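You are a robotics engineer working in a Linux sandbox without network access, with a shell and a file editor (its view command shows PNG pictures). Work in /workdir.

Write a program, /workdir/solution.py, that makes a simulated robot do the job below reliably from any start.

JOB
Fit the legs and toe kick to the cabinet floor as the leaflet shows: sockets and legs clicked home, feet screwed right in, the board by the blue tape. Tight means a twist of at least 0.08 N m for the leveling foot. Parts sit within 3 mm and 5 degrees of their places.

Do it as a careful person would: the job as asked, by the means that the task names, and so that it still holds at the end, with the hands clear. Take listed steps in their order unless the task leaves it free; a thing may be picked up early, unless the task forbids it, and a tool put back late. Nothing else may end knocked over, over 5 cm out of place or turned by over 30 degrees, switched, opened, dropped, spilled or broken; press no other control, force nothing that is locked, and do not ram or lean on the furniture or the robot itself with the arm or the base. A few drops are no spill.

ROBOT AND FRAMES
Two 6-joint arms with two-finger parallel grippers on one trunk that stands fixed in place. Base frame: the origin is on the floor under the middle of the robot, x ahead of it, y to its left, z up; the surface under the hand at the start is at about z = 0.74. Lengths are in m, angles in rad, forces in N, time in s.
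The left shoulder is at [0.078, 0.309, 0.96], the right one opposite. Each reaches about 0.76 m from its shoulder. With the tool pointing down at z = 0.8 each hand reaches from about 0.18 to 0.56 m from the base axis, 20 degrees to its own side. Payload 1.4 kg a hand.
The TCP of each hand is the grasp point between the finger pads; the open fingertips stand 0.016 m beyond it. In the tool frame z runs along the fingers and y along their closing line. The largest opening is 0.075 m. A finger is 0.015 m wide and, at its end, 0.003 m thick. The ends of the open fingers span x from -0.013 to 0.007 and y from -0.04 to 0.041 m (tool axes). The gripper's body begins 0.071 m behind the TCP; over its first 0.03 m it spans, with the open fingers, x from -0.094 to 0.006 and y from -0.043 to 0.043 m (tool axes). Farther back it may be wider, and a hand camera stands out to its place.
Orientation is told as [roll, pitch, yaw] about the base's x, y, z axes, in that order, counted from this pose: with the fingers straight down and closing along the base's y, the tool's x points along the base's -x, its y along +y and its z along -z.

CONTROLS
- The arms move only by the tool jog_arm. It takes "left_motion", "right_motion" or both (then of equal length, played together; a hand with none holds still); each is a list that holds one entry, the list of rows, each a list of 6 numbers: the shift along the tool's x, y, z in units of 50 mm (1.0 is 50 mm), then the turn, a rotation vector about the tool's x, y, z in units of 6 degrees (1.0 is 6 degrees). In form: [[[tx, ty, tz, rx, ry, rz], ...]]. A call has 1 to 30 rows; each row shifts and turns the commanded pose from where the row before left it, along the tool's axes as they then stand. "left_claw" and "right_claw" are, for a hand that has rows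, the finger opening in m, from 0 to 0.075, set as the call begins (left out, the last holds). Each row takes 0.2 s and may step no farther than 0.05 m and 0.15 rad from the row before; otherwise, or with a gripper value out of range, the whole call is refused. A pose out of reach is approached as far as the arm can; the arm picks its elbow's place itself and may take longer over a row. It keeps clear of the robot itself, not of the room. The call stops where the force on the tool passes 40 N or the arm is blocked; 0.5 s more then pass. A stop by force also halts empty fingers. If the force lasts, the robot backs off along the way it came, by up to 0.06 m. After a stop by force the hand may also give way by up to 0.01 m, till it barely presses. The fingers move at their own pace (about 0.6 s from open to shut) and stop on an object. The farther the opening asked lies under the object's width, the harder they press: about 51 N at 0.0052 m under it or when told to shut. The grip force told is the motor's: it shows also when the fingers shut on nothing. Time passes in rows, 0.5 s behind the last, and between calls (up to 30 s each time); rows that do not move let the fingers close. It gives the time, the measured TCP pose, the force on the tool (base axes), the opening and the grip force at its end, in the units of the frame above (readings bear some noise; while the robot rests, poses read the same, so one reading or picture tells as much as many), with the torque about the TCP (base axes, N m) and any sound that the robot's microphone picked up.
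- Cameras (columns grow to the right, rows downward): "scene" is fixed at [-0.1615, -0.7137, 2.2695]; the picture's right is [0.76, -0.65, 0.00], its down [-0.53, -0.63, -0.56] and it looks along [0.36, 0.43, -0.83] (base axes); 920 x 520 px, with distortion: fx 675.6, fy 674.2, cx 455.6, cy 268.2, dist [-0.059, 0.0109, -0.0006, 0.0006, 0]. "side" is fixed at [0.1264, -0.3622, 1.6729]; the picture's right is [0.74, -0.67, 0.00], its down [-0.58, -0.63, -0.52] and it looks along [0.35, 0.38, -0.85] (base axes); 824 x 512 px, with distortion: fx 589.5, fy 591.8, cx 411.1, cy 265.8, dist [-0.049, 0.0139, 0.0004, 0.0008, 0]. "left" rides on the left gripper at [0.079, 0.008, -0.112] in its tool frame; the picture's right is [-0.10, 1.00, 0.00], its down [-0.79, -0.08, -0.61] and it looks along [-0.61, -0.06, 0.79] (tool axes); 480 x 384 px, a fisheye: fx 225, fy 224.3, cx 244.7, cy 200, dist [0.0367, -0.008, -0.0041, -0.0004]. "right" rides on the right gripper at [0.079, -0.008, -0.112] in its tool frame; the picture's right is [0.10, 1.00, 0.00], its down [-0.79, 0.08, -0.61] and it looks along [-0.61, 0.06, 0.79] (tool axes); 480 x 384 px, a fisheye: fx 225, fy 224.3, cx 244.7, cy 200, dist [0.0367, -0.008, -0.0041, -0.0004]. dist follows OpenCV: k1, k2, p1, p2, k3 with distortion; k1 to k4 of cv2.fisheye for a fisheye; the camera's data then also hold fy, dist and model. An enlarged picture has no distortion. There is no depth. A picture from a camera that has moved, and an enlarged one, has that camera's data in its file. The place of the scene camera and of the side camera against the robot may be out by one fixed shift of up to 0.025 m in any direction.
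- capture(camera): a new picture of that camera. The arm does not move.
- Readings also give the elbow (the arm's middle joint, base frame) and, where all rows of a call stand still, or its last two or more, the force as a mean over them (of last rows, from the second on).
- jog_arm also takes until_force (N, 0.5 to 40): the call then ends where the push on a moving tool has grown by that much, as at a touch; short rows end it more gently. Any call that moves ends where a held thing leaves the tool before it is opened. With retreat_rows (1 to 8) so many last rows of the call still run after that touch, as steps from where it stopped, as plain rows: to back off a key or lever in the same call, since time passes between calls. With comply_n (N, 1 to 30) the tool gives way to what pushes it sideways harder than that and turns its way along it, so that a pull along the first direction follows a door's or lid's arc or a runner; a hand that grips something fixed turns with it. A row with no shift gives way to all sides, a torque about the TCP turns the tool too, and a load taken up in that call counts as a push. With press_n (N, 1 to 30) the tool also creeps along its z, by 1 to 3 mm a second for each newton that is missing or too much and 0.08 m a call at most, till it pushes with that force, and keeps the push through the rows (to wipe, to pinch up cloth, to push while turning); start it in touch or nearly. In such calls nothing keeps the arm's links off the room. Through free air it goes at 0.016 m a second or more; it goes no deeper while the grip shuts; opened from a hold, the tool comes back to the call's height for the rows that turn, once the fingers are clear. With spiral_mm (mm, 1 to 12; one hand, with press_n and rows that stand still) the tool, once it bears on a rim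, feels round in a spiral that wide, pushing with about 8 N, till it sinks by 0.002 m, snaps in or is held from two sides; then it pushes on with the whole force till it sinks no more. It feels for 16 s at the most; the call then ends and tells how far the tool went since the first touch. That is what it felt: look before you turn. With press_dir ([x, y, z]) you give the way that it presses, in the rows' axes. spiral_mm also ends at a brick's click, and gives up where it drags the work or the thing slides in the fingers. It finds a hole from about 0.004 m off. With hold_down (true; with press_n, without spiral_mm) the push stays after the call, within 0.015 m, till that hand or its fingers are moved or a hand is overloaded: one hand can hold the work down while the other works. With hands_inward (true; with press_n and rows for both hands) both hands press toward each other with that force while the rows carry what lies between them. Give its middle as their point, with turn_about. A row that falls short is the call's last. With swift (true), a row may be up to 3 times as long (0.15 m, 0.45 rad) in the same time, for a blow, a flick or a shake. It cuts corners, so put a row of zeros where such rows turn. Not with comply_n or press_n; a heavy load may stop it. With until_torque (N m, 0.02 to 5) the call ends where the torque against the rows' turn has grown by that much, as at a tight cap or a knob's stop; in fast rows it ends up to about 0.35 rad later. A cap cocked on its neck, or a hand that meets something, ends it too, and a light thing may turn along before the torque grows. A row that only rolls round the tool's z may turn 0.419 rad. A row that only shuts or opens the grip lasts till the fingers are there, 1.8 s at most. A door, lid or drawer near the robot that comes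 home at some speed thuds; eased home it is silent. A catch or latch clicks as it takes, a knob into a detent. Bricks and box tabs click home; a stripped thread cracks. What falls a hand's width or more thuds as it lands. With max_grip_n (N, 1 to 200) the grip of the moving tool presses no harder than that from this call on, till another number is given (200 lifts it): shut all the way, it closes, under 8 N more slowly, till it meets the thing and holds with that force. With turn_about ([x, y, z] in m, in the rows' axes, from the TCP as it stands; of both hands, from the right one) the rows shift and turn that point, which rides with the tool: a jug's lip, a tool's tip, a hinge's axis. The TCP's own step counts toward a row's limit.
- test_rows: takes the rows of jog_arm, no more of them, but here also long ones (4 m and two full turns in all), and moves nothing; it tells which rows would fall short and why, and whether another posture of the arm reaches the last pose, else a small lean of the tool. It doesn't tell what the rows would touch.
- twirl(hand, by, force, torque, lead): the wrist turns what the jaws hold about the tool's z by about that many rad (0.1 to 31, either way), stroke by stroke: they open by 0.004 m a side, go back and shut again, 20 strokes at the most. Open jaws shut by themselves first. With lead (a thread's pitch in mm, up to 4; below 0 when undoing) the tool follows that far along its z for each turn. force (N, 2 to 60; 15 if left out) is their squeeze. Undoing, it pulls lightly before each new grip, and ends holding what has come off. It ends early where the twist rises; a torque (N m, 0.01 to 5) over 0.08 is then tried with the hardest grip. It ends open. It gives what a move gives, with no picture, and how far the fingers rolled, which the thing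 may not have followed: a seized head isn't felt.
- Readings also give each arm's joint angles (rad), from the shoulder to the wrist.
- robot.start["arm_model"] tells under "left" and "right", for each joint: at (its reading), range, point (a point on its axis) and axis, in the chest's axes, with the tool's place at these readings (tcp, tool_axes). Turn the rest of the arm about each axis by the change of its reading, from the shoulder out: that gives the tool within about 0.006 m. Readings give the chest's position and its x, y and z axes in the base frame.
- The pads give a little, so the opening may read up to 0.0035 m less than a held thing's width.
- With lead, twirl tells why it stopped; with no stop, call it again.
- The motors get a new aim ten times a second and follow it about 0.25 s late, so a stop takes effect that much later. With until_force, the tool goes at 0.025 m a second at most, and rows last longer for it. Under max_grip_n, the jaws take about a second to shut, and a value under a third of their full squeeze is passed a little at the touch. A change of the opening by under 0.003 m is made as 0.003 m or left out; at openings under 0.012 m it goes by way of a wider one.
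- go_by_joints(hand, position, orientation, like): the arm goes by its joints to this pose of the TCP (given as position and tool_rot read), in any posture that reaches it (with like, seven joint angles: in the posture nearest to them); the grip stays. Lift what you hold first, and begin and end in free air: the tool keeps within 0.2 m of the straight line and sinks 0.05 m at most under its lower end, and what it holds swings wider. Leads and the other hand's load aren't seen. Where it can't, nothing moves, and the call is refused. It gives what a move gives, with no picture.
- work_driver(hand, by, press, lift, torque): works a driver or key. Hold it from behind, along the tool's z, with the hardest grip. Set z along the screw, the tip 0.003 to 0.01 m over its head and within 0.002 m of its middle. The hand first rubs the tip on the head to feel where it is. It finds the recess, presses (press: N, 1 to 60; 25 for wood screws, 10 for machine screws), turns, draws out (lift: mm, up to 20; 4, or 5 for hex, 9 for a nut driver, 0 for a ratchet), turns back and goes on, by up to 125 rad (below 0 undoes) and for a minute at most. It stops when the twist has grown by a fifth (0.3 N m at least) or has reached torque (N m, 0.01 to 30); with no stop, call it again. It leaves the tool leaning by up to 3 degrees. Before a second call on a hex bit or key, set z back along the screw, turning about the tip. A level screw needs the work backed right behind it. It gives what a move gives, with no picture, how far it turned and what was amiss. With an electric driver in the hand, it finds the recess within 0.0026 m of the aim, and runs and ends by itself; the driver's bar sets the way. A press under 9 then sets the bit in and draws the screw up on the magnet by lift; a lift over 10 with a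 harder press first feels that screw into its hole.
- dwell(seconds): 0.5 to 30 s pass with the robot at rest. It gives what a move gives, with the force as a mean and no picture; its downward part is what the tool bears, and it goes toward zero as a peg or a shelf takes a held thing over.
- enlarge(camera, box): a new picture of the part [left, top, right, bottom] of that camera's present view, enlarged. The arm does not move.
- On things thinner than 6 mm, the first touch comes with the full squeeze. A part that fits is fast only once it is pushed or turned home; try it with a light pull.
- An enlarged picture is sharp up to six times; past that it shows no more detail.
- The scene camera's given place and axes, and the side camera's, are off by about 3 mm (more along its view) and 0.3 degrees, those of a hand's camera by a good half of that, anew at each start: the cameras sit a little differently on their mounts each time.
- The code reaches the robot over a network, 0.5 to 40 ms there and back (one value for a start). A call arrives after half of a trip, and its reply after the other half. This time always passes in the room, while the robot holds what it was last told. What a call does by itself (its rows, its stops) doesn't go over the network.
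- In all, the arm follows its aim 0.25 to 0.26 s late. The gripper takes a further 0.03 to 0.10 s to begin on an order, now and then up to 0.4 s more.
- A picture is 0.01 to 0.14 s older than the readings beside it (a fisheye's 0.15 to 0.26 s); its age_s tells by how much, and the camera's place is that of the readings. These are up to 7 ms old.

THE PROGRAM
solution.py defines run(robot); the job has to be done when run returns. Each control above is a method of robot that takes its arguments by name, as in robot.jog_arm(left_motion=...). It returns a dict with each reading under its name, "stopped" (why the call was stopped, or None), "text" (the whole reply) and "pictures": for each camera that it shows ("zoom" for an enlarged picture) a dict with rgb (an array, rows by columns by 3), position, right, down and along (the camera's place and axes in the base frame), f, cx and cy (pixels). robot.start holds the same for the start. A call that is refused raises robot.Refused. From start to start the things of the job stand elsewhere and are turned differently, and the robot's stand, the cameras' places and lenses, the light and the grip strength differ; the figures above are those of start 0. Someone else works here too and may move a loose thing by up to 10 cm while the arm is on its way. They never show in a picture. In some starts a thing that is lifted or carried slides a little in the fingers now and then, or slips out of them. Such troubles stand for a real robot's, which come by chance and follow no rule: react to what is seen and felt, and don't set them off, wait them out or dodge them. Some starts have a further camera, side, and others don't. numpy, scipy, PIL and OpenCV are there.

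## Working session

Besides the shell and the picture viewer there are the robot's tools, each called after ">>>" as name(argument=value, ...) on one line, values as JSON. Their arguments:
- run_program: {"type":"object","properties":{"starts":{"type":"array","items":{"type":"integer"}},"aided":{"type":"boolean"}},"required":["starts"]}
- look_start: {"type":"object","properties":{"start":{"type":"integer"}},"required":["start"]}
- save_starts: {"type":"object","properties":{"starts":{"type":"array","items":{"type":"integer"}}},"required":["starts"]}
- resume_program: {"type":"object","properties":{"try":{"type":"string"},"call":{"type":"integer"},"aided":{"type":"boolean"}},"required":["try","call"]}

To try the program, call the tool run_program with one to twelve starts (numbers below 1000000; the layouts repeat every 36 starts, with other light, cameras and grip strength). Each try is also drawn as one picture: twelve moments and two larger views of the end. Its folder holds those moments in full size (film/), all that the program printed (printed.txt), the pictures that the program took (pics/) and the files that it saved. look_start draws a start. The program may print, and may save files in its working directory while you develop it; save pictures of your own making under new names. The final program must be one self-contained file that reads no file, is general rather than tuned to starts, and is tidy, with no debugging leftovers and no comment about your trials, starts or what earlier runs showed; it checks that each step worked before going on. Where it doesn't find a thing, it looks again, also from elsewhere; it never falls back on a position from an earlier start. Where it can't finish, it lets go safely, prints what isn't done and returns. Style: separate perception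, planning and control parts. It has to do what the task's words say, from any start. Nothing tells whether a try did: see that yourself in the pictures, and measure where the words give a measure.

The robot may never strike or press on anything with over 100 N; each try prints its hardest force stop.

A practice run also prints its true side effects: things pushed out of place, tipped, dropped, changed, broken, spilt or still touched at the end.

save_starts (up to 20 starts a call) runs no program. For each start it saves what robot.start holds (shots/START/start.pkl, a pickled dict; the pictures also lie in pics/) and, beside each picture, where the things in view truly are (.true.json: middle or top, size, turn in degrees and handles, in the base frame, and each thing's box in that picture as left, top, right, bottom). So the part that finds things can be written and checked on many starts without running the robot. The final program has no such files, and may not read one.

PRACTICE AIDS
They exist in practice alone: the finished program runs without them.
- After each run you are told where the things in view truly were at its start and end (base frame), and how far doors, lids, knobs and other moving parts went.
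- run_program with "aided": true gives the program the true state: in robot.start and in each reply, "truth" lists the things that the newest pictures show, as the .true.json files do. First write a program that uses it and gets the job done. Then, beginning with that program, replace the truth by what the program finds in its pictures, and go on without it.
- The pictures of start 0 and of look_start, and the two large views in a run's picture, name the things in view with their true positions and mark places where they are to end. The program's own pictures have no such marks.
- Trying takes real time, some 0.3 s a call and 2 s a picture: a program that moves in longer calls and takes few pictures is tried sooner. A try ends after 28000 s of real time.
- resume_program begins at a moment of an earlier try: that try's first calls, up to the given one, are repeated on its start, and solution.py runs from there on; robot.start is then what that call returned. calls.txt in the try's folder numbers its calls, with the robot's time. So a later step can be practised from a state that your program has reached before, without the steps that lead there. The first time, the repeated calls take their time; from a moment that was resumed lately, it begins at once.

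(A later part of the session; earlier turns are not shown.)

```bash
cd /workdir; cat src/a_base.py
```

```text
"""Fit four sockets, two clips, four legs, four feet and the toe kick board to a cabinet floor.

The file has five parts: geometry and models, perception, planning, control, and the job itself.
Lengths are in metres and angles in radians; a pose is a 4 x 4 matrix in the base frame.
"""
import itertools
from contextlib import contextmanager, suppress
from dataclasses import dataclass

import cv2
import numpy as np
from scipy.ndimage import gaussian_filter1d
from scipy.optimize import least_squares
from scipy.spatial.transform import Rotation

# ======================================================================================
# Geometry and models
# ======================================================================================

MM = 0.001
DEG = np.pi / 180
UP = np.array([0.0, 0.0, 1.0])
TABLE_Z = 0.74
PANEL_Z = 0.758


class Setback(Exception):
    """A step did not work out; it may be tried again."""


def unit(vectors):
    return vectors / (np.linalg.norm(vectors, axis=-1, keepdims=True) + 1e-12)


def wrap(angle):
    return (angle + np.pi) % (2 * np.pi) - np.pi


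def shift(x=0.0, y=0.0, z=0.0):
    """Translation, or a stack of them."""
    offset = np.stack(np.broadcast_arrays(x, y, z), -1)
    poses = np.tile(np.eye(4), offset.shape[:-1] + (1, 1))
    poses[..., :3, 3] = offset
    return poses


def turn(axis, angle):
    """Rotation about the axis 'x', 'y' or 'z', or a stack of them."""
    i, j = {"x": (1, 2), "y": (2, 0), "z": (0, 1)}[axis]
    poses = np.tile(np.eye(4), np.shape(angle) + (1, 1))
    poses[..., i, i] = poses[..., j, j] = np.cos(angle)
    poses[..., j, i] = np.sin(angle)
    poses[..., i, j] = -np.sin(angle)
    return poses


FINGERS_DOWN = turn("y", np.pi)
inverse = np.linalg.inv


def apply(pose, points):
    return points @ np.swapaxes(pose[..., :3, :3], -1, -2) + (pose[:3, 3] if pose.ndim == 2 else pose[..., None, :3, 3])


def place_of(pose):
    return pose[..., :3, 3]


def yaw_of(pose):
    return np.arctan2(pose[1, 0], pose[0, 0])


def rotation_vector(matrix):
    return Rotation.from_matrix(matrix[..., :3, :3]).as_rotvec()


def moved(pose, twist, pivot=None):
    """The pose turned by twist[3:] about the pivot (its own origin if none) and shifted by twist[:3]."""
    pivot = place_of(pose) if pivot is None else pivot
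    motion = np.eye(4)
    motion[:3, :3] = Rotation.from_rotvec(twist[3:]).as_matrix()
    motion[:3, 3] = pivot + twist[:3] - motion[:3, :3] @ pivot
    return motion @ pose


def twist_between(start, end):
    """The twist for which moved(start, twist) is end."""
    return np.concatenate([place_of(end) - place_of(start), rotation_vector(end @ inverse(start))], -1)


def between(start, end, length, angle):
    """Evenly spaced poses after the start and up to the end, no farther apart than the length and the angle."""
    twist = twist_between(start, end)
    count = 1 + int(max(np.linalg.norm(twist[:3]) / length, np.linalg.norm(twist[3:]) / angle))
    return [moved(start, twist * (k + 1) / count) for k in range(count)]


def turn_between(start, end):
    """The shortest rotation vector that takes one direction to another."""
    axis = np.cross(start, end)
    return unit(axis) * np.arctan2(np.linalg.norm(axis), start @ end)


def lean_of(pose, other=np.eye(4)):
    """The angle between the z axes of two poses."""
    return np.arccos(np.clip(pose[:3, 2] @ other[:3, 2], -1, 1))


def level(pose, height):
    """The upright pose with the same place and heading, at the given height."""
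    return shift(pose[0, 3], pose[1, 3], height) @ turn("z", yaw_of(pose))


class Solid:
    """A box, or the upright cylinder that fits into it; given in millimetres."""

    def __init__(self, x, y, z, round_=False):
        low, high = np.array([x, y, z], float).T * MM
        self.middle, self.half, self.round = (low + high) / 2, (high - low) / 2, round_

    def distance(self, points):
        """Signed distance of points from the surface."""
        over = np.abs(points - self.middle)
        if self.round:
            over = [np.hypot(over[..., 0], over[..., 1]) - self.half[0], over[..., 2] - self.half[2]]
        else:
            over = [over[..., i] - self.half[i] for i in range(3)]
        return np.sqrt(sum(np.maximum(o, 0) ** 2 for o in over)) + np.minimum(np.maximum.reduce(over), 0)

    def entry(self, eye, rays, shrink):
        """Multiple of each ray at which it enters the solid; infinite where it misses."""
        eye, half = eye - self.middle, self.half - shrink
        rays = np.where(np.abs(rays) < 1e-9, 1e-9, rays)
        near, far = (-np.sign(rays) * half - eye) / rays, (np.sign(rays) * half - eye) / rays
        if self.round:
            square, along = (rays[:, :2] ** 2).sum(1), rays[:, :2] @ eye[:2]
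            root = along ** 2 - square * (eye[:2] @ eye[:2] - half[0] ** 2)
            reach = np.sign(root) * np.sqrt(np.abs(root))
            near[:, 0], far[:, 0] = (-along - reach) / square, (-along + reach) / square
        near, far = near.max(1), far.min(1)
        return np.where((near < far) & (far > 0), near, np.inf)

    def corners(self):
        if self.round:
            ring = circle(self.half[0] / MM, 0, 24)[:, :3]
            return np.vstack([ring - self.half * UP, ring + self.half * UP]) + self.middle
        return self.middle + self.half * np.array(list(itertools.product((-1, 1), repeat=3)))

    def edges(self, spacing):
        """Points along the sharp edges, each with its tangent."""
        if self.round:
            radius = self.half[0] / MM
            return np.vstack([circle(radius, (self.middle[2] + side * self.half[2]) / MM, int(6.3 * radius / spacing))
                              for side in (-1, 1)])
        return np.vstack([line(a / MM, b / MM, spacing) for a, b in itertools.combinations(self.corners(), 2)
                          if np.count_nonzero(a - b) == 1 and np.linalg.norm(a - b) > 8 * MM])


def cylinder(radius, bottom, top):
    return Solid((-radius, radius), (-radius, radius), (bottom, top), round_=True)


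def circle(radius, height, count, middle=(0, 0)):
    """Rows of point and tangent, anticlockwise round a level circle given in millimetres."""
    angle = (np.arange(count) + 0.5) * 2 * np.pi / count
    cos, sin = np.cos(angle), np.sin(angle)
    points = np.c_[middle[0] + radius * cos, middle[1] + radius * sin, np.full(count, height)]
    return np.c_[points * MM, -sin, cos, np.zeros(count)]


def line(start, end, spacing):
    """Rows of point and tangent along a straight edge given in millimetres."""
    start, span = np.array(start, float), np.subtract(end, start)
    count = max(2, int(np.linalg.norm(span) / spacing))
    points = start + (np.arange(count)[:, None] + 0.5) / count * span
    return np.c_[points * MM, np.tile(unit(span), (count, 1))]


def rectangle(x, y, spacing, z=0):
    corners = [(x[0], y[0], z), (x[1], y[0], z), (x[1], y[1], z), (x[0], y[1], z)]
    return np.vstack([line(corners[i - 1], corners[i], spacing) for i in range(4)])


def reverse(edges):
    return edges * [1, 1, 1, -1, -1, -1]


class Shape:
    """A kind of thing: its solids, the edges that a camera sees on it and how it may come to rest.

    Each tint weighs the logarithms of red, green and blue so that the thing stands out from some
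    background. A flat shape is seen by its marks alone, which have the thing on their left.
    Besides upright, it may rest in the attitudes that a tilt and a spin before it give, in degrees.
    """

    def __init__(self, name, solids, tints=(0, 0, 0), marks=(), spacing=3.0, flat=False, rests=()):
        self.name, self.solids, self.flat = name, solids, flat
        self.tints, self.spacing = np.array(tints, np.float32, ndmin=2), spacing
        self.rests = [turn("y", tilt * DEG) @ turn("z", spin * DEG) for tilt, spin in [(0, 0), *rests]]
        self.edges = np.vstack(list(marks) + ([] if flat else [solid.edges(spacing) for solid in solids]))
        self.corners = np.vstack([solid.corners() for solid in solids])
        self.middle = (self.corners.min(0) + self.corners.max(0)) / 2
        self.radius = np.linalg.norm(self.corners - self.middle, axis=1).max()
        self.round = all(solid.round for solid in solids)
        if solids[0].round:
            self.middle = self.middle * UP

    def distance(self, points):
        return np.minimum.reduce([solid.distance(points) for solid in self.solids])

    def entry(self, eye, rays, shrink=0.0):
        return np.minimum.reduce([solid.entry(eye, rays, shrink) for solid in self.solids])

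    def contrast(self, change):
        """How well a change of the colours' logarithms suits a step from the background onto this shape."""
        return (change @ self.tints.T).max(-1)

    def resting(self, spot, support, rest, yaw=0.0):
        """The pose in which it rests in that attitude on a level support, with its middle over the spot."""
        pose = turn("z", yaw) @ rest
        return shift(*(spot[:2] - apply(pose, self.middle)[:2]), support - apply(pose, self.corners)[:, 2].min()) @ pose


# Holes in the panel's frame: x along its length, y toward the blue tape, z up from its top face.
HOLES = {"left tape-side": (-155, 78), "right tape-side": (155, 78), "left plain": (-155, -78), "right plain": (155, -78)}
CLIP_HOLES = [name for name, (_, y) in HOLES.items() if y > 0]
DARK = [(-0.4, -0.4, -0.4), (-1.2, -0.3, 0.7)]

PANEL = Shape("cabinet floor", [Solid((-205, 205), (-135, 135), (-18, 0))], [(0.6, 0, 1.4), (-2, 0, 2)], flat=True, marks=[
    *[rectangle((-205, 205), (-135, 135), 5, z) for z in (0, -18)], reverse(rectangle((-100, 100), (75, 99), 5)),
    *[reverse(circle(7.4, 0, 14, hole)) for hole in HOLES.values()]])
SOCKET = Shape("socket", [cylinder(21, 18, 42.8), cylinder(27, 13.8, 18), cylinder(7, 0.7, 13.8)], DARK,
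               [circle(16.4, 42.4, 30)], rests=[(32, 0), (103, 0), (180, 0)])
LEG = Shape("leg", [cylinder(16, 0.8, 79.2)], DARK, [circle(11.3, 79.2, 24)], rests=[(90, 0)])  # its upper end is the open one
LEG_FLIPPED = shift(0, 0, 80 * MM) @ turn("x", np.pi)
FOOT = Shape("foot", [cylinder(25.3, 25, 37.8), cylinder(10.9, 0.8, 25)], [(-3, 0, 3), (-3, -1.5, 3)],
             [circle(15.7, 38, 30)], rests=[(60, 0), (180, 0)])
CLIP = Shape("clip", [cylinder(25.5, 0, 18)] + [Solid((-12, 12), y, (0, top)) for y, top in [
    ((27.2, 48.5), 4), ((27.2, 31.2), 24), ((44.5, 48.5), 24), ((27.2, 28), 30.2), ((47.7, 48.5), 30.2)]],
    (4, -4, 0), [circle(21.5, 18, 40)], rests=[(90, -17), (90, -163), (167, 90), (90, -90)])
CLIP_RING, CLIP_CHANNEL = Shape("ring", CLIP.solids[:1], CLIP.tints), Shape("channel", CLIP.solids[1:], CLIP.tints)
BOARD = Shape("board", [Solid((-205, 205), (-6, 6), (0, 88))], (1, -2.6, 0), spacing=6)
LEAFLET = Shape("leaflet", [Solid((-215, 215), (-25, 305), (-110, 6))], (0.6, 0, 1.4), [rectangle((-210, 210), (0, 297), 6)], 6, flat=True)
LEAFLET_LEAN = shift(0, 0, 18 * MM) @ turn("x", 61 * DEG)
RACK = Shape("rack", [Solid((-19, 19), (-175, 175), (0, 15))], spacing=99)
ROBOT_BEAM = Shape("robot", [Solid((-100, 155), (-420, 420), (770, 865)), Solid((-100, 40), (-60, 60), (770, 1600))], spacing=999)

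# Height of each part's origin over the panel when it is home, and how deep it goes into what takes it.
HOME_HEIGHT = {SOCKET: -13 * MM, CLIP: 5 * MM, LEG: 5 * MM, FOOT: 61 * MM, BOARD: 9 * MM}
DEPTH = {SOCKET: 13 * MM, CLIP: 25 * MM, LEG: 25 * MM, FOOT: 24 * MM, BOARD: 27 * MM}
PLACES = {SOCKET: list(HOLES), CLIP: CLIP_HOLES, LEG: list(HOLES), FOOT: list(HOLES), BOARD: [None]}  # in the leaflet's order
CLICKING = (SOCKET, LEG)
RECEIVER = {CLIP: SOCKET, LEG: SOCKET, FOOT: LEG}
TIPS = {BOARD: np.array([(-0.155, 0, 0), (0.155, 0, 0)])}  # the points that go in first, where that is not the origin
RACK_SPAN = 536 * MM  # between the two strips in which sockets and feet are laid out
CHANNEL = 37.8 * MM  # from the middle of a clip's ring to the middle of its channel
CLIP_LEAD = 3 * DEG  # a clip is set this far anticlockwise of its home, since tightening the foot takes it along
THREAD_LENGTH, THREAD_PITCH = 9 * MM, 3 * MM
FOOT_WIDTH, FOOT_GRIP = 50.5 * MM, 31.5 * MM  # of the rim by which a foot is turned, and its height on the foot


@dataclass(eq=False)
class Thing:
    shape: Shape
    pose: np.ndarray
    ends_known: bool = True  # false for a leg that may lie the other way round

    @property
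    def middle(self):
        return apply(self.pose, self.shape.middle)

    def sunk_into(self, home):
        """Whether it stands in that home, if not all the way down."""
        x, y, z = place_of(inverse(home) @ self.pose)
        return np.hypot(x, y) < 6 * MM and z < DEPTH[self.shape] - 3 * MM and lean_of(self.pose, home) < 7 * DEG


class World:
    """What the robot believes to be where."""

    def __init__(self):
        self.panel = None
        self.loose = []
        self.fitted = {}  # (shape, hole) -> Thing; the board has no hole
        self.last_seen = None  # where a part that has gone astray was last seen
        self.turned = dict.fromkeys(HOLES, 0.0)  # how far each foot has been turned
        self.tight = set()  # the holes whose feet are tight
        self.screwed = set()  # those at which, besides, any clip stands right
        self.fixtures = [Thing(ROBOT_BEAM, np.eye(4))]
        self.ground = TABLE_Z + 0.09  # the hands stay over this height until the table has been looked over

    def things(self, without=()):
        every = self.fixtures + self.loose + list(self.fitted.values()) + ([self.panel] if self.panel else [])
        return [thing for thing in every if thing not in without]

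    @contextmanager
    def hands_over(self, height):
        """Keep the hands that far over the table, on which things may stand unknown."""
        ground, self.ground = self.ground, max(self.ground, TABLE_Z + height)
        try:
            yield
        finally:
            self.ground = ground

    def lose(self, thing):
        """Strike a thing off, to be looked for again."""
        self.loose = [other for other in self.loose if other is not thing]
        self.last_seen = thing.middle

    def unfit(self, shape, hole):
        """Note that a part is not home, though it should still be at its place."""
        self.loose.append(self.fitted.pop((shape, hole)))

    def at_hand(self, shape):
        return [thing for thing in self.loose if thing.shape is shape]

    def missing(self, shape):
        """How many parts of a shape are not accounted for."""
        return len(PLACES[shape]) - sum(thing.shape is shape for thing in self.things())

    def home(self, shape, hole):
        """The pose in which a part is to end."""
        x, y = np.array(HOLES[hole]) * MM if hole else (0.0, HOLES[CLIP_HOLES[0]][1] * MM + CHANNEL)
        return self.panel.pose @ shift(x, y, HOME_HEIGHT[shape])

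    def move_panel(self, pose):
        for thing in self.fitted.values():
            thing.pose = pose @ inverse(self.panel.pose) @ thing.pose
        self.panel.pose = pose

    def support(self, spot):
        """Height of the surface under a spot."""
        local = apply(inverse(level(self.panel.pose, PANEL_Z)), np.r_[spot[:2], PANEL_Z])
        return PANEL_Z if PANEL.distance(local) < 1e-6 else TABLE_Z


# The hand in its tool frame, in millimetres: a finger's outline as x, z and thickness, and the body.
FINGER = np.array([(-6, 16, 3), (7, 16, 3), (7, -10, 8), (-28, -10, 8), (-50, -35, 19), (7, -50, 26), (-70, -47, 26),
                   (-95, -55, 26), (-95, -72, 26), (7, -72, 26)]) * MM
HAND_BODY = Solid((-95, 9), (-50, 50), (-125, -66))
FINGER_BALLS = np.array([(-4.5, 14.5, 1.5), (5.5, 14.5, 1.5), (4.5, 5, 2.5), (-12, 5, 2.5), (3.5, -7, 3.5), (-21, -7, 3.5),
                         (1, -20, 6), (-14, -20, 6), (-29, -20, 6), (-3, -36, 10), (-21, -36, 10), (-38, -36, 10),
                         (-5, -55, 12), (-27, -55, 12), (-50, -55, 12), (-70, -58, 11), (-87, -62, 8)]) * MM
BODY_BALLS = np.array([(x, y, -78, 14) for x in (-6, -31, -56, -81) for y in (-31, 0, 31)] + [
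    (-44, 0, -110, 34), (-44, 0, -140, 34), (-44, 0, -170, 42), (-84, 0, -101, 16), (10, 0, -126, 12), (35, 0, -126, 12),
    (60, 0, -126, 12), (88, 4, -123, 16), (88, -4, -123, 16)]) * MM
HAND = Shape("hand", [HAND_BODY, Solid((-40, 9), (-18, 18), (-66, 16)), Solid((-85, 105), (-30, 30), (-170, -100))], spacing=99)
LINK = Shape("link", [Solid((-42, 42), (-42, 42), (-42, 42))], spacing=99)
WIDEST = 0.075
FINGERTIP = np.array([0, 0, 16]) * MM


def hand_balls(opening):
    """Rows of x, y, z and radius that fill out the hand."""
    x, z, radius = FINGER_BALLS.T
    return np.vstack([np.c_[x, side * (opening / 2 + radius), z, radius] for side in (-1, 1)] + [BODY_BALLS])


class Linkage:
    """An arm's geometry, and how its true joints and camera differ from those that are read."""

    SHOULDER_Z, SHOULDER_OUT, UPPER, LOWER, BEND, WRIST = 0.96, 0.02, 0.264, 0.25224, 0.24017, 0.0741
    TOOL = np.array([0.0439, 0.0, 0.1663])
    LOW = np.array([-2.583, -1.536, BEND + 0.12, -1.536, 0.035, -2.059])
    HIGH = np.array([3.019, 2.059, 2.97, 1.536, 3.107, 2.059])
    FOLD = np.array([0, -0.49, 1, -0.51, 0, 0])  # bends the elbow so that the hand draws straight in
    # Radians by which each joint gives under a newton metre: in its motor, and in its link, where no reading shows it.
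    MOTOR_GIVE = 1 / np.array([400, 350, 350, 13, 13, 13])
    MOST_GIVE = 0.33  # the robot takes a wrist that gives more than this for blocked
    LINK_GIVE = np.array([1, 1, 1, 0, 0, 0]) / 1000
    # Expected size of the errors: joint zeros, sag of two joints, a shift of the whole, the camera's mount.
    ERROR_SIZE = np.r_[np.array([0.7, 0.8, 0.8, 4, 3, 3.5, 0.6, 0.6]) * DEG, np.array([25, 15, 12, 1.7, 1.7, 1.7]) * MM, [0.17 * DEG] * 3]
    USUAL = np.array([0.3, 0.6, 1.75, 0.8, np.pi / 2, 0.3])  # in such a posture they nearly cancel at the fingers

    def __init__(self, side):
        self.sense = {"left": -1, "right": 1}[side]
        self.base = np.array([0.06, -0.3 * self.sense, self.SHOULDER_Z])
        self.errors = np.zeros(len(self.ERROR_SIZE))

    def joint_places(self, joints):
        """Elbow, wrist, and the joint that carries the hand."""
        yaw, upper, elbow, wrist = np.moveaxis(joints, -1, 0)[:4]
        slope = np.stack([upper, upper + elbow - self.BEND, upper + elbow + wrist], -1)
        lengths = np.array([self.UPPER, self.LOWER, self.WRIST])
        out, up = self.SHOULDER_OUT + np.cumsum(lengths * np.sin(slope), -1), np.cumsum(lengths * np.cos(slope), -1)
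        yaw = self.sense * yaw[..., None]
        return self.base + np.stack([out * np.cos(yaw), out * np.sin(yaw), up], -1)

    def forward(self, joints):
        yaw, upper, elbow, wrist, swing, roll = np.moveaxis(joints, -1, 0)
        pose = (turn("z", self.sense * yaw) @ turn("y", upper + elbow + wrist - np.pi)
                @ turn("x", self.sense * (np.pi / 2 - swing)) @ turn("z", -self.sense * roll) @ FINGERS_DOWN)
        pose[..., :3, 3] = self.joint_places(joints)[..., 2, :] + pose[..., :3, :3] @ self.TOOL
        return pose

    def backward(self, pose):
        """Joint angles for a tool pose; past its reach the elbow's angle goes below its range."""
        centre = place_of(pose) - pose[..., :3, :3] @ self.TOOL - self.base
        yaw = np.arctan2(centre[..., 1], centre[..., 0])
        local = turn("z", -yaw) @ pose @ FINGERS_DOWN
        slope = np.arctan2(local[..., 0, 2], local[..., 2, 2]) + np.pi
        out = np.hypot(centre[..., 0], centre[..., 1]) - self.SHOULDER_OUT - self.WRIST * np.sin(slope)
        up = centre[..., 2] - self.WRIST * np.cos(slope)
        cosine = (out ** 2 + up ** 2 - self.UPPER ** 2 - self.LOWER ** 2) / (2 * self.UPPER * self.LOWER)
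        bend = np.arccos(np.clip(cosine, -1, 1)) - np.maximum(cosine - 1, 0)
        upper = np.arctan2(out, up) - np.arctan2(self.LOWER * np.sin(bend), self.UPPER + self.LOWER * np.cos(bend))
        swing = np.pi / 2 + self.sense * np.arcsin(np.clip(local[..., 1, 2], -1, 1))
        roll = -self.sense * np.arctan2(local[..., 1, 0], local[..., 1, 1])
        return np.stack([self.sense * yaw, upper, bend + self.BEND, slope - upper - bend - self.BEND, swing, roll], -1)

    def jacobian(self, joints):
        """Columns of the tool's twist for a unit turn of each joint."""
        return twist_between(self.forward(joints), self.forward(joints + 1e-5 * np.eye(6))).T / 1e-5

    def within_reach(self, pose):
        """The pose, or else the nearest one that the joints' ranges allow."""
        joints = self.backward(pose)
        if self.slack(joints) > 0:
            return pose
        low = self.low(joints)
        fit = least_squares(lambda angles: twist_between(self.forward(angles), pose) * [1, 1, 1, 0.2, 0.2, 0.2],
                            np.clip(joints, low + 0.01, self.HIGH - 0.01), bounds=(low, self.HIGH), max_nfev=20)
        return self.forward(fit.x)

    def torques(self, joints, push, point):
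        """The joints' torques with which the hand pushes so at a point of its tool frame."""
        poses = self.true_pose(joints[..., None, :] + 1e-5 * np.eye(7, 6))
        places = place_of(poses) + np.einsum("...jab,...b->...ja", poses[..., :3, :3], point)
        return (places[..., :6, :] - places[..., 6:, :]) @ push / 1e-5

    def room(self, joints, senses):
        """How far each joint's aim may lead in that sense."""
        return np.minimum(np.where(senses > 0, self.HIGH - joints, joints - self.LOW) - 0.01, self.MOST_GIVE)

    def joint_error(self, joints):
        error = np.zeros(joints.shape) + self.errors[:6]
        forearm = np.sin(joints[..., 1] + joints[..., 2] - self.BEND)
        error[..., 1] += self.errors[6] * (np.sin(joints[..., 1]) + 0.6 * forearm)
        error[..., 2] += self.errors[7] * forearm
        return error

    def straightest(self, joints):
        """The elbow's bend at which the arm reaches farthest: the greater its errors that way, the sooner it falls short."""
        outward = unit(self.joint_places(joints)[..., 1, :] - self.base)
        return np.sqrt(np.abs(outward @ self.errors[8:11]) / 0.135)[..., None]

    def true_pose(self, joints):
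        """Where the tool is when the joints read so."""
        bend = joints[..., 2:3] - self.BEND
        fold = np.sqrt(bend ** 2 + self.straightest(joints) ** 4 / (bend ** 2 + 0.05)) - np.abs(bend)
        return shift(*self.errors[8:11]) @ self.forward(joints + self.joint_error(joints) + fold * self.FOLD)

    def read_joints(self, pose):
        """What the joints read when the tool is truly there."""
        joints = self.backward(shift(*-self.errors[8:11]) @ pose)
        joints = joints - self.joint_error(joints)
        folded = joints[..., 2:3] - self.BEND
        half = (np.maximum(folded, 0) ** 2 + 0.05) / 2
        bend = np.sqrt(np.maximum(half + np.sqrt(np.maximum(half ** 2 - self.straightest(joints) ** 4, 0)) - 0.05, 0))
        return joints + np.minimum(bend - folded, 0) * self.FOLD

    def camera_pose(self, joints, mount):
        return self.true_pose(joints) @ moved(mount, self.errors[11:])

    def low(self, joints):
        """The lower ends of the joints' useful ranges near that posture."""
        return np.maximum(self.LOW, np.where(self.FOLD == 1, self.BEND + self.straightest(joints), -np.inf))

    def slack(self, joints):
        """How far the nearest joint is from the end of its range."""
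        return np.minimum(joints - self.low(joints), self.HIGH - joints).min(-1)
```

```bash
cd /workdir; cat src/d_act.py src/g_job.py
```

```text
# ======================================================================================
# Control
# ======================================================================================


class Arm:
    """Moves one arm and reads its senses. aim is the pose that its motors were last told."""

    def __init__(self, robot, side):
        self.robot, self.side, self.linkage = robot, side, Linkage(side)
        self.load, self.clicks, self.pops, self.stalls = None, 0, 0, 0
        self.note(robot.start)
        self.aim, self.lag, self.bend = self.read_pose, np.zeros(6), np.zeros(6)
        picture = robot.capture(camera=side)["pictures"][side]
        self.mount = inverse(self.read_pose) @ picture_pose(picture)
        self.lens = View(picture, self.linkage, self.mount, self.width)

    def call(self, control, **arguments):
        try:
            return getattr(self.robot, control)(**arguments)
        except self.robot.Refused as refusal:
            raise Setback(f"the robot refused a call ({refusal})") from refusal

    def note(self, reply):
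        def reading(name):
            return reply.get(f"{self.side}_{name}")

        self.read_pose = shift(*reading("position"))
        self.read_pose[:3, :3] = Rotation.from_euler("xyz", reading("tool_rot")).as_matrix() @ FINGERS_DOWN[:3, :3]
        self.force, self.torque = np.array(reading("mean force") or reading("force")), np.array(reading("wrist_torque"))
        self.width, self.joints = reading("width"), self.linkage.backward(self.read_pose)
        snaps, pops = (str(reply.get("heard")).count(sound) for sound in ("snap", "pop"))
        self.clicks, self.pops = self.clicks + snaps - pops, self.pops + pops

    @property
    def pose(self):
        return self.linkage.true_pose(self.joints - self.bend)

    def play(self, poses, claw=None, rest=2, **options):
        """Send the motors' aim through these poses, a row each. Returns why it stopped early, if it did."""
        corners = [self.aim, *map(self.linkage.within_reach, poses)]
        poses = [pose for start, end in zip(corners, corners[1:]) for pose in between(start, end, 45 * MM, 0.145)] or [self.aim]
        poses += poses[-1:] * rest
        if claw is not None:
            options[f"{self.side}_claw"] = float(np.clip(claw, 0, WIDEST))
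        for first in range(0, len(poses), 30):
            chunk = np.array(poses[first:first + 30])
            steps = inverse(np.concatenate([self.aim[None], chunk[:-1]])) @ chunk
            rows = np.c_[place_of(steps) / (50 * MM), rotation_vector(steps) / (6 * DEG)].round(6)
            reply = self.call("jog_arm", **{f"{self.side}_motion": [rows.tolist()]}, **options)
            self.note(reply)
            self.aim = self.read_pose if reply["stopped"] else chunk[-1]
            if reply["stopped"]:
                return reply["stopped"]
        return None

    def glide(self, aim, step=12 * MM, **options):
        """Take the motors' aim straight to a new one."""
        return self.play(between(self.aim, aim, step, 5 * step), **options)

    def reading_at(self, pose):
        return self.linkage.forward(self.linkage.read_joints(pose))

    def steer(self, pose, step=12 * MM, dip=0.0, **options):
        """Move by as much as the tool is off the pose, whatever lies between the motors' aim and their reading.

        With a dip the tool comes down from at least that far above, so that the joints' friction has the same sense each time.
        """
        aim = moved(self.aim, twist_between(self.read_pose, self.reading_at(pose)))
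        if not dip:
            return self.glide(aim, step, **options)
        above = shift(0, 0, max(dip, self.aim[2, 3] - aim[2, 3] - 3 * MM)) @ aim
        return self.play(between(self.aim, above, step, 5 * step) + between(above, aim, step, 5 * step), **options)

    def tare(self):
        """Take note of the motors' lag while the tool touches nothing. A great one means that the robot has given up the aim."""
        if np.linalg.norm(place_of(self.aim) - place_of(self.read_pose)) > 10 * MM:
            self.aim = self.read_pose
        self.lag = twist_between(self.read_pose, self.aim)

    def bear(self, poses, pushes, point, lags, **options):
        """Lead the hand through poses while it pushes with a point of its tool frame.

        The aim leads by as much as the joints give; the push is cut down where the wrist has no room for that.
        """
        aims, linkage = [], self.linkage
        for pose, push, lag in zip(poses, pushes, lags):
            joints = linkage.read_joints(pose)
            torques = linkage.torques(joints, push, point)
            torques *= np.clip((linkage.room(joints, torques) / (linkage.MOTOR_GIVE * np.abs(torques) + 1e-9))[3:].min(), 0, 1)
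            self.bend = linkage.LINK_GIVE * torques
            aims.append(moved(linkage.forward(joints + linkage.MOTOR_GIVE * torques + self.bend), lag))
        return self.play(between(self.aim, aims[0], (3 + np.linalg.norm(pushes[0]) / 5) * MM, 4 * DEG) + aims[1:], **options)

    def relax(self):
        """Take the push off whatever the hand bears on."""
        for _ in range(2):
            aim, self.bend = moved(self.linkage.forward(self.joints - self.bend), self.lag), np.zeros(6)
            self.glide(aim, step=8 * MM, rest=0)

    def grip(self, force=200):
        self.play([], claw=0.0, rest=4, max_grip_n=force)

    def holds(self, width):
        return -4.5 * MM < self.width - width < 3 * MM

    def body(self):
        """The arm as things that may stand in the other camera's way."""
        links = link_balls(self.linkage, self.joints)[0]
        return [Thing(HAND, self.pose)] + [Thing(LINK, shift(*centre)) for centre in links]

    def travel(self, way, gaps, claw=None):
        """Follow a row of joint angles, slowly where the gaps are small. Returns whether the tool got to its end."""
        self.tare()
        poses = self.linkage.forward(way)
        twists = twist_between(poses[:-1], poses[1:])
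        lengths = np.maximum(np.linalg.norm(twists[:, :3], axis=1), 0.25 * np.linalg.norm(twists[:, 3:], axis=1))
        rows = np.r_[0, np.cumsum(lengths / np.clip(0.8 * np.minimum(gaps[:-1], gaps[1:]), 8 * MM, 30 * MM))]
        marks = np.linspace(0, rows[-1], 2 + int(rows[-1]))[1:]
        poses = self.linkage.forward(np.stack([np.interp(marks, rows, angles) for angles in way.T], -1))
        stopped = self.play(poses, claw)
        self.stalls = 0 if np.linalg.norm(place_of(poses[-1]) - place_of(self.read_pose)) < 15 * MM else self.stalls + 1
        if stopped:
            raise Setback(f"the {self.side} arm did not get through ({stopped})")
        return not self.stalls

    def unwind(self, joints):
        """Go by the joints to a posture, for an arm that no longer follows its rows."""
        pose, self.stalls = self.linkage.forward(joints), 0
        angles = Rotation.from_matrix((pose @ inverse(FINGERS_DOWN))[:3, :3]).as_euler("xyz")
        self.note(self.call("go_by_joints", hand=self.side, position=place_of(pose).tolist(), orientation=angles.tolist(),
                            like=np.insert(joints, 2, 0).tolist()))
        self.aim = self.read_pose

    def view(self, point=None, radius=0.0):
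        """The whole picture of the hand's camera, or an enlarged one round a point."""
        if point is None:
            return View(self.call("capture", camera=self.side)["pictures"][self.side], self.linkage, self.mount, self.width)
        local = apply(inverse(self.linkage.camera_pose(self.joints, self.mount)), point)
        half = np.clip(radius * self.lens.focal[0] / np.linalg.norm(local), 30, 150)
        middle = np.clip(self.lens.pixels_of(local), half, self.lens.size - half)
        box = [int(round(side)) for side in (*(middle - half), *(middle + half))]
        return View(self.call("enlarge", camera=self.side, box=box)["pictures"]["zoom"], self.linkage, self.mount, self.width)


class Plunge:
    """A hand's straight way down from where it is. It pushes with a point that is given in its tool frame."""

    def __init__(self, arm, point, down=-UP):
        arm.tare()
        self.arm, self.point, self.down, self.start = arm, point, down, arm.pose

    @property
    def depth(self):
        return (apply(self.arm.pose, self.point) - apply(self.start, self.point)) @ self.down

    def go(self, depth, force=0.0, asides=np.zeros((1, 3)), **options):
        """Go to a depth and push on from there; shifts to the side come with the push that it takes to slide."""
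        poses = shift(*(depth * self.down + asides).T) @ self.start
        return self.arm.bear(poses, force * (self.down + asides / (6 * MM)), self.point, [self.arm.lag] * len(poses), **options)

    def press(self, force, done=lambda: False):
        """Raise the push step by step, to that force or until it is done."""
        for push in np.minimum(np.arange(5, force + 10, 5), force):
            if done() or self.go(self.depth, push):
                return

    def wiggle(self, force, radius):
        """Circle under a push, so that a part that bears on a rim or is wedged finds its way in."""
        share = np.linspace(0, 1, 22)[:, None]
        asides = radius * np.sin(np.pi * share) ** 0.7 * np.c_[np.cos(5 * np.pi * share), np.sin(5 * np.pi * share), 0 * share]
        self.go(self.depth, force, asides)
        self.go(self.depth, force)


class Crank:
    """A hand's clockwise swing round the axis of a foot's home, which is true to its camera's view at a few angles."""

    def __init__(self, arm, home, grasp, sweep, height):
        arm.tare()
        self.arm, self.home, self.grasp, self.sweep = arm, home, grasp, sweep
        self.point = apply(inverse(grasp), FOOT_GRIP * UP)
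        self.angle, self.height, self.push, self.twists = 0.0, height, 0.0, [0.05]
        self.marks = np.linspace(0, sweep, 2 + int(sweep / (45 * DEG)))
        self.lags = np.tile(arm.lag, (len(self.marks), 1))

    def tool(self, home, angle, height):
        return home @ shift(0, 0, height) @ turn("z", -angle) @ self.grasp

    def swing(self, angle, height=None, **options):
        """Swing to an angle, and to the grasp on a foot that stands that high over its home."""
        count, height = 2 + int(abs(angle - self.angle) / (8 * DEG)), self.height if height is None else height
        angles, heights = np.linspace((self.angle, self.height), (angle, height), count).T
        lags = np.stack([np.interp(angles, self.marks, column) for column in self.lags.T], -1)
        self.angle, self.height = angle, height
        if self.arm.bear(self.tool(self.home, angles, heights), [-self.push * UP] * count, self.point, lags, **options):
            raise Setback("the hand was stopped while it turned a foot")

    def miss(self, home):
        """The twist by which the hand is off its place round a home that its camera shows there."""
        return twist_between(self.arm.read_pose, self.arm.reading_at(self.tool(home, self.angle, self.height)))

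    def rehearse(self, see_home):
        """Swing with open fingers, and learn at each mark how the aim must differ from the plan."""
        for gain, index in itertools.product((1.0, 0.5), np.roll(range(len(self.marks)), -1)):
            self.swing(self.marks[index])
            self.lags[slice(index, None) if index and gain == 1 else index] += gain * self.miss(see_home())

    def stroke(self, steps, push):
        """Grip the foot, turn it by each of the steps under a push, let go and swing back. Notes the twist after each step."""
        first = self.angle
        self.arm.grip(12 + 1.5 * push)
        if not self.arm.holds(FOOT_WIDTH):
            raise Setback("the fingers missed the foot")
        self.push = push
        for step in steps:
            self.swing(self.angle + step, max(self.height - step * THREAD_PITCH / (2 * np.pi), 0), rest=0)
            self.twists.append(self.arm.torque[2])
        self.push = 0.0
        self.swing(self.angle - Linkage.MOTOR_GIVE[5] * max(self.twists[-1] - 0.08, 0), rest=0)
        self.swing(self.angle, claw=opening_for(FOOT_WIDTH), rest=2)
        self.swing(first)

    @property
    def added_twist(self):
        """By how much the twist has lately stood over that of the free run."""
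        return np.mean(self.twists[-2:]) - np.percentile(self.twists, 30)


# ======================================================================================
# The job
# ======================================================================================


class Job:
    """Takes the leaflet's steps in their order, and goes on after a setback."""

    TRIES = 8

    def __init__(self, robot):
        self.world = World()
        self.arms = [Arm(robot, side) for side in ("left", "right")]
        self.planner = Planner(self.world, self.arms)
        self.scout = Scout(self.world, self.arms, self.planner)
        self.fitter = Fitter(self.world, self.planner, self.scout)

    @property
    def holder(self):
        return next((arm for arm in self.arms if arm.load), None)

    # ---------------------------------------------------------------- the steps

    def prepare(self, attempt):
        self.scout.learn_arms()
        self.scout.survey()

    def make_room(self, attempt):
        """Draw the panel nearer where its far side is at the end of the arms' reach."""
        pull = None if attempt else self.planner.panel_pull()
        if pull:
            self.fitter.pull_panel(*pull)

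    def bring(self, shape, hole, attempt):
        """Make one move toward having a part of that shape in its place."""
        if self.world.last_seen is not None or not self.world.at_hand(shape):
            self.scout.look_into(shape, hole)
            self.scout.find_missing()
        for thing in self.world.at_hand(shape):
            self.scout.learn_ends(thing)
        things = [thing for thing in self.world.at_hand(shape) if thing.ends_known]
        if not things:
            raise Setback(f"no {shape.name} is at hand")
        self.world.move_panel(level(self.world.panel.pose, PANEL_Z))
        home = self.world.home(shape, hole)
        in_place = [thing for thing in things if np.linalg.norm((thing.middle - place_of(home))[:2]) < 30 * MM]
        on_panel = [thing for thing in things if self.world.support(thing.middle) == PANEL_Z]
        moves = (self.planner.next_move(choice, home, attempt) for choice in (in_place, on_panel, things) if choice)
        move = next(filter(None, moves), None)
        if move is None:
            self.fitter.rake(*self.planner.rake(things))
        elif move.final and shape in CLICKING and attempt % 3 < 2 and move.thing.sunk_into(home):
            self.fitter.press_again(move, hole)
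        else:
            self.fitter.take(move)
            if move.final:
                self.fitter.insert(move.arm, hole, 1.2 if attempt or shape is FOOT else 0.5)
            else:
                self.fitter.set_down(move.arm, move.goal)

    def fit(self, shape, hole, attempt):
        for _ in range(8):
            if (shape, hole) not in self.world.fitted:
                self.bring(shape, hole, attempt)
        if (shape, hole) not in self.world.fitted:
            raise Setback(f"no {shape.name} could be brought to its place")
        if shape is FOOT:
            self.fitter.screw(hole)

    def fit_board(self, attempt):
        """Take the board and put it in; one that is in hand from an earlier try is taken anew only now and then."""
        if attempt % 4 == 3 and self.holder:
            self.fitter.put_aside(self.holder)
        if not self.holder:
            move, pinch = self.planner.board_move(self.scout.find_board(), self.world.home(BOARD, None))
            self.fitter.take_board(move, pinch, 18 + 12 * attempt)
        self.fitter.insert_board(self.holder)

    # ---------------------------------------------------------------- their order

    def undone(self):
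        """The parts that are not yet home, in the leaflet's order; within one kind, the far places come first."""
        def reach(hole):
            return min(np.linalg.norm(place_of(self.world.home(BOARD, hole)) - arm.linkage.base) for arm in self.arms)

        return [(shape, hole) for shape, holes in PLACES.items()
                for hole in (sorted(holes, key=reach, reverse=True) if self.world.panel else holes)
                if (shape, hole) not in self.world.fitted or shape is FOOT and hole not in self.world.screwed]

    def recover(self):
        """Free the hands after a setback, and find again what has gone astray."""
        for arm in self.arms:
            if arm.load and not arm.holds(arm.load.width):
                self.world.last_seen, arm.load = place_of(arm.pose), None
            self.fitter.back_off(arm)
            if arm.stalls > 2 and not arm.load:
                arm.unwind(PARKED)
        if self.world.panel:
            self.scout.check_panel()
        for arm in self.arms:
            if arm.load and arm.load.thing.shape is not BOARD:
                self.fitter.put_aside(arm)

    def persist(self, step, *args):
        """Try a step until it works; returns whether it did."""
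        for attempt in range(self.TRIES):
            try:
                if attempt:
                    self.recover()
                step(*args, attempt)
                return True
            except (Setback, ValueError) as setback:
                print(f"Setback: {setback}.")
        return False

    def work(self):
        for _ in range(2 * len(self.undone())):
            if any(arm.pops for arm in self.arms):
                self.persist(lambda attempt: self.scout.check_clicked())
            if not self.undone():
                return
            shape, hole = self.undone()[0]
            if not (self.persist(self.fit_board) if shape is BOARD else self.persist(self.fit, shape, hole)):
                return

    def withdraw(self, attempt):
        """Bring the hands clear of the work, after setting down what they hold."""
        for arm in self.arms:
            if arm.load:
                self.fitter.back_off(arm)
                self.fitter.put_aside(arm)
            self.fitter.back_off(arm)
            self.scout.park(arm)

    def give_up(self):
        for arm in self.arms:
            with suppress(Setback):
                if arm.load:
                    self.fitter.lower_and_let_go(arm)
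                self.fitter.back_off(arm)

    def report(self):
        for shape, hole in self.undone():
            print(f"Not done: the {shape.name}" + (f" at the {hole} hole." if hole else "."))
        if not self.undone():
            print("Done: the sockets, clips, legs, feet and the board are fitted.")


def run(robot):
    job = Job(robot)
    if job.persist(job.prepare) and job.persist(job.make_room):
        job.work()
    if not job.persist(job.withdraw):
        job.give_up()
    job.report()
```

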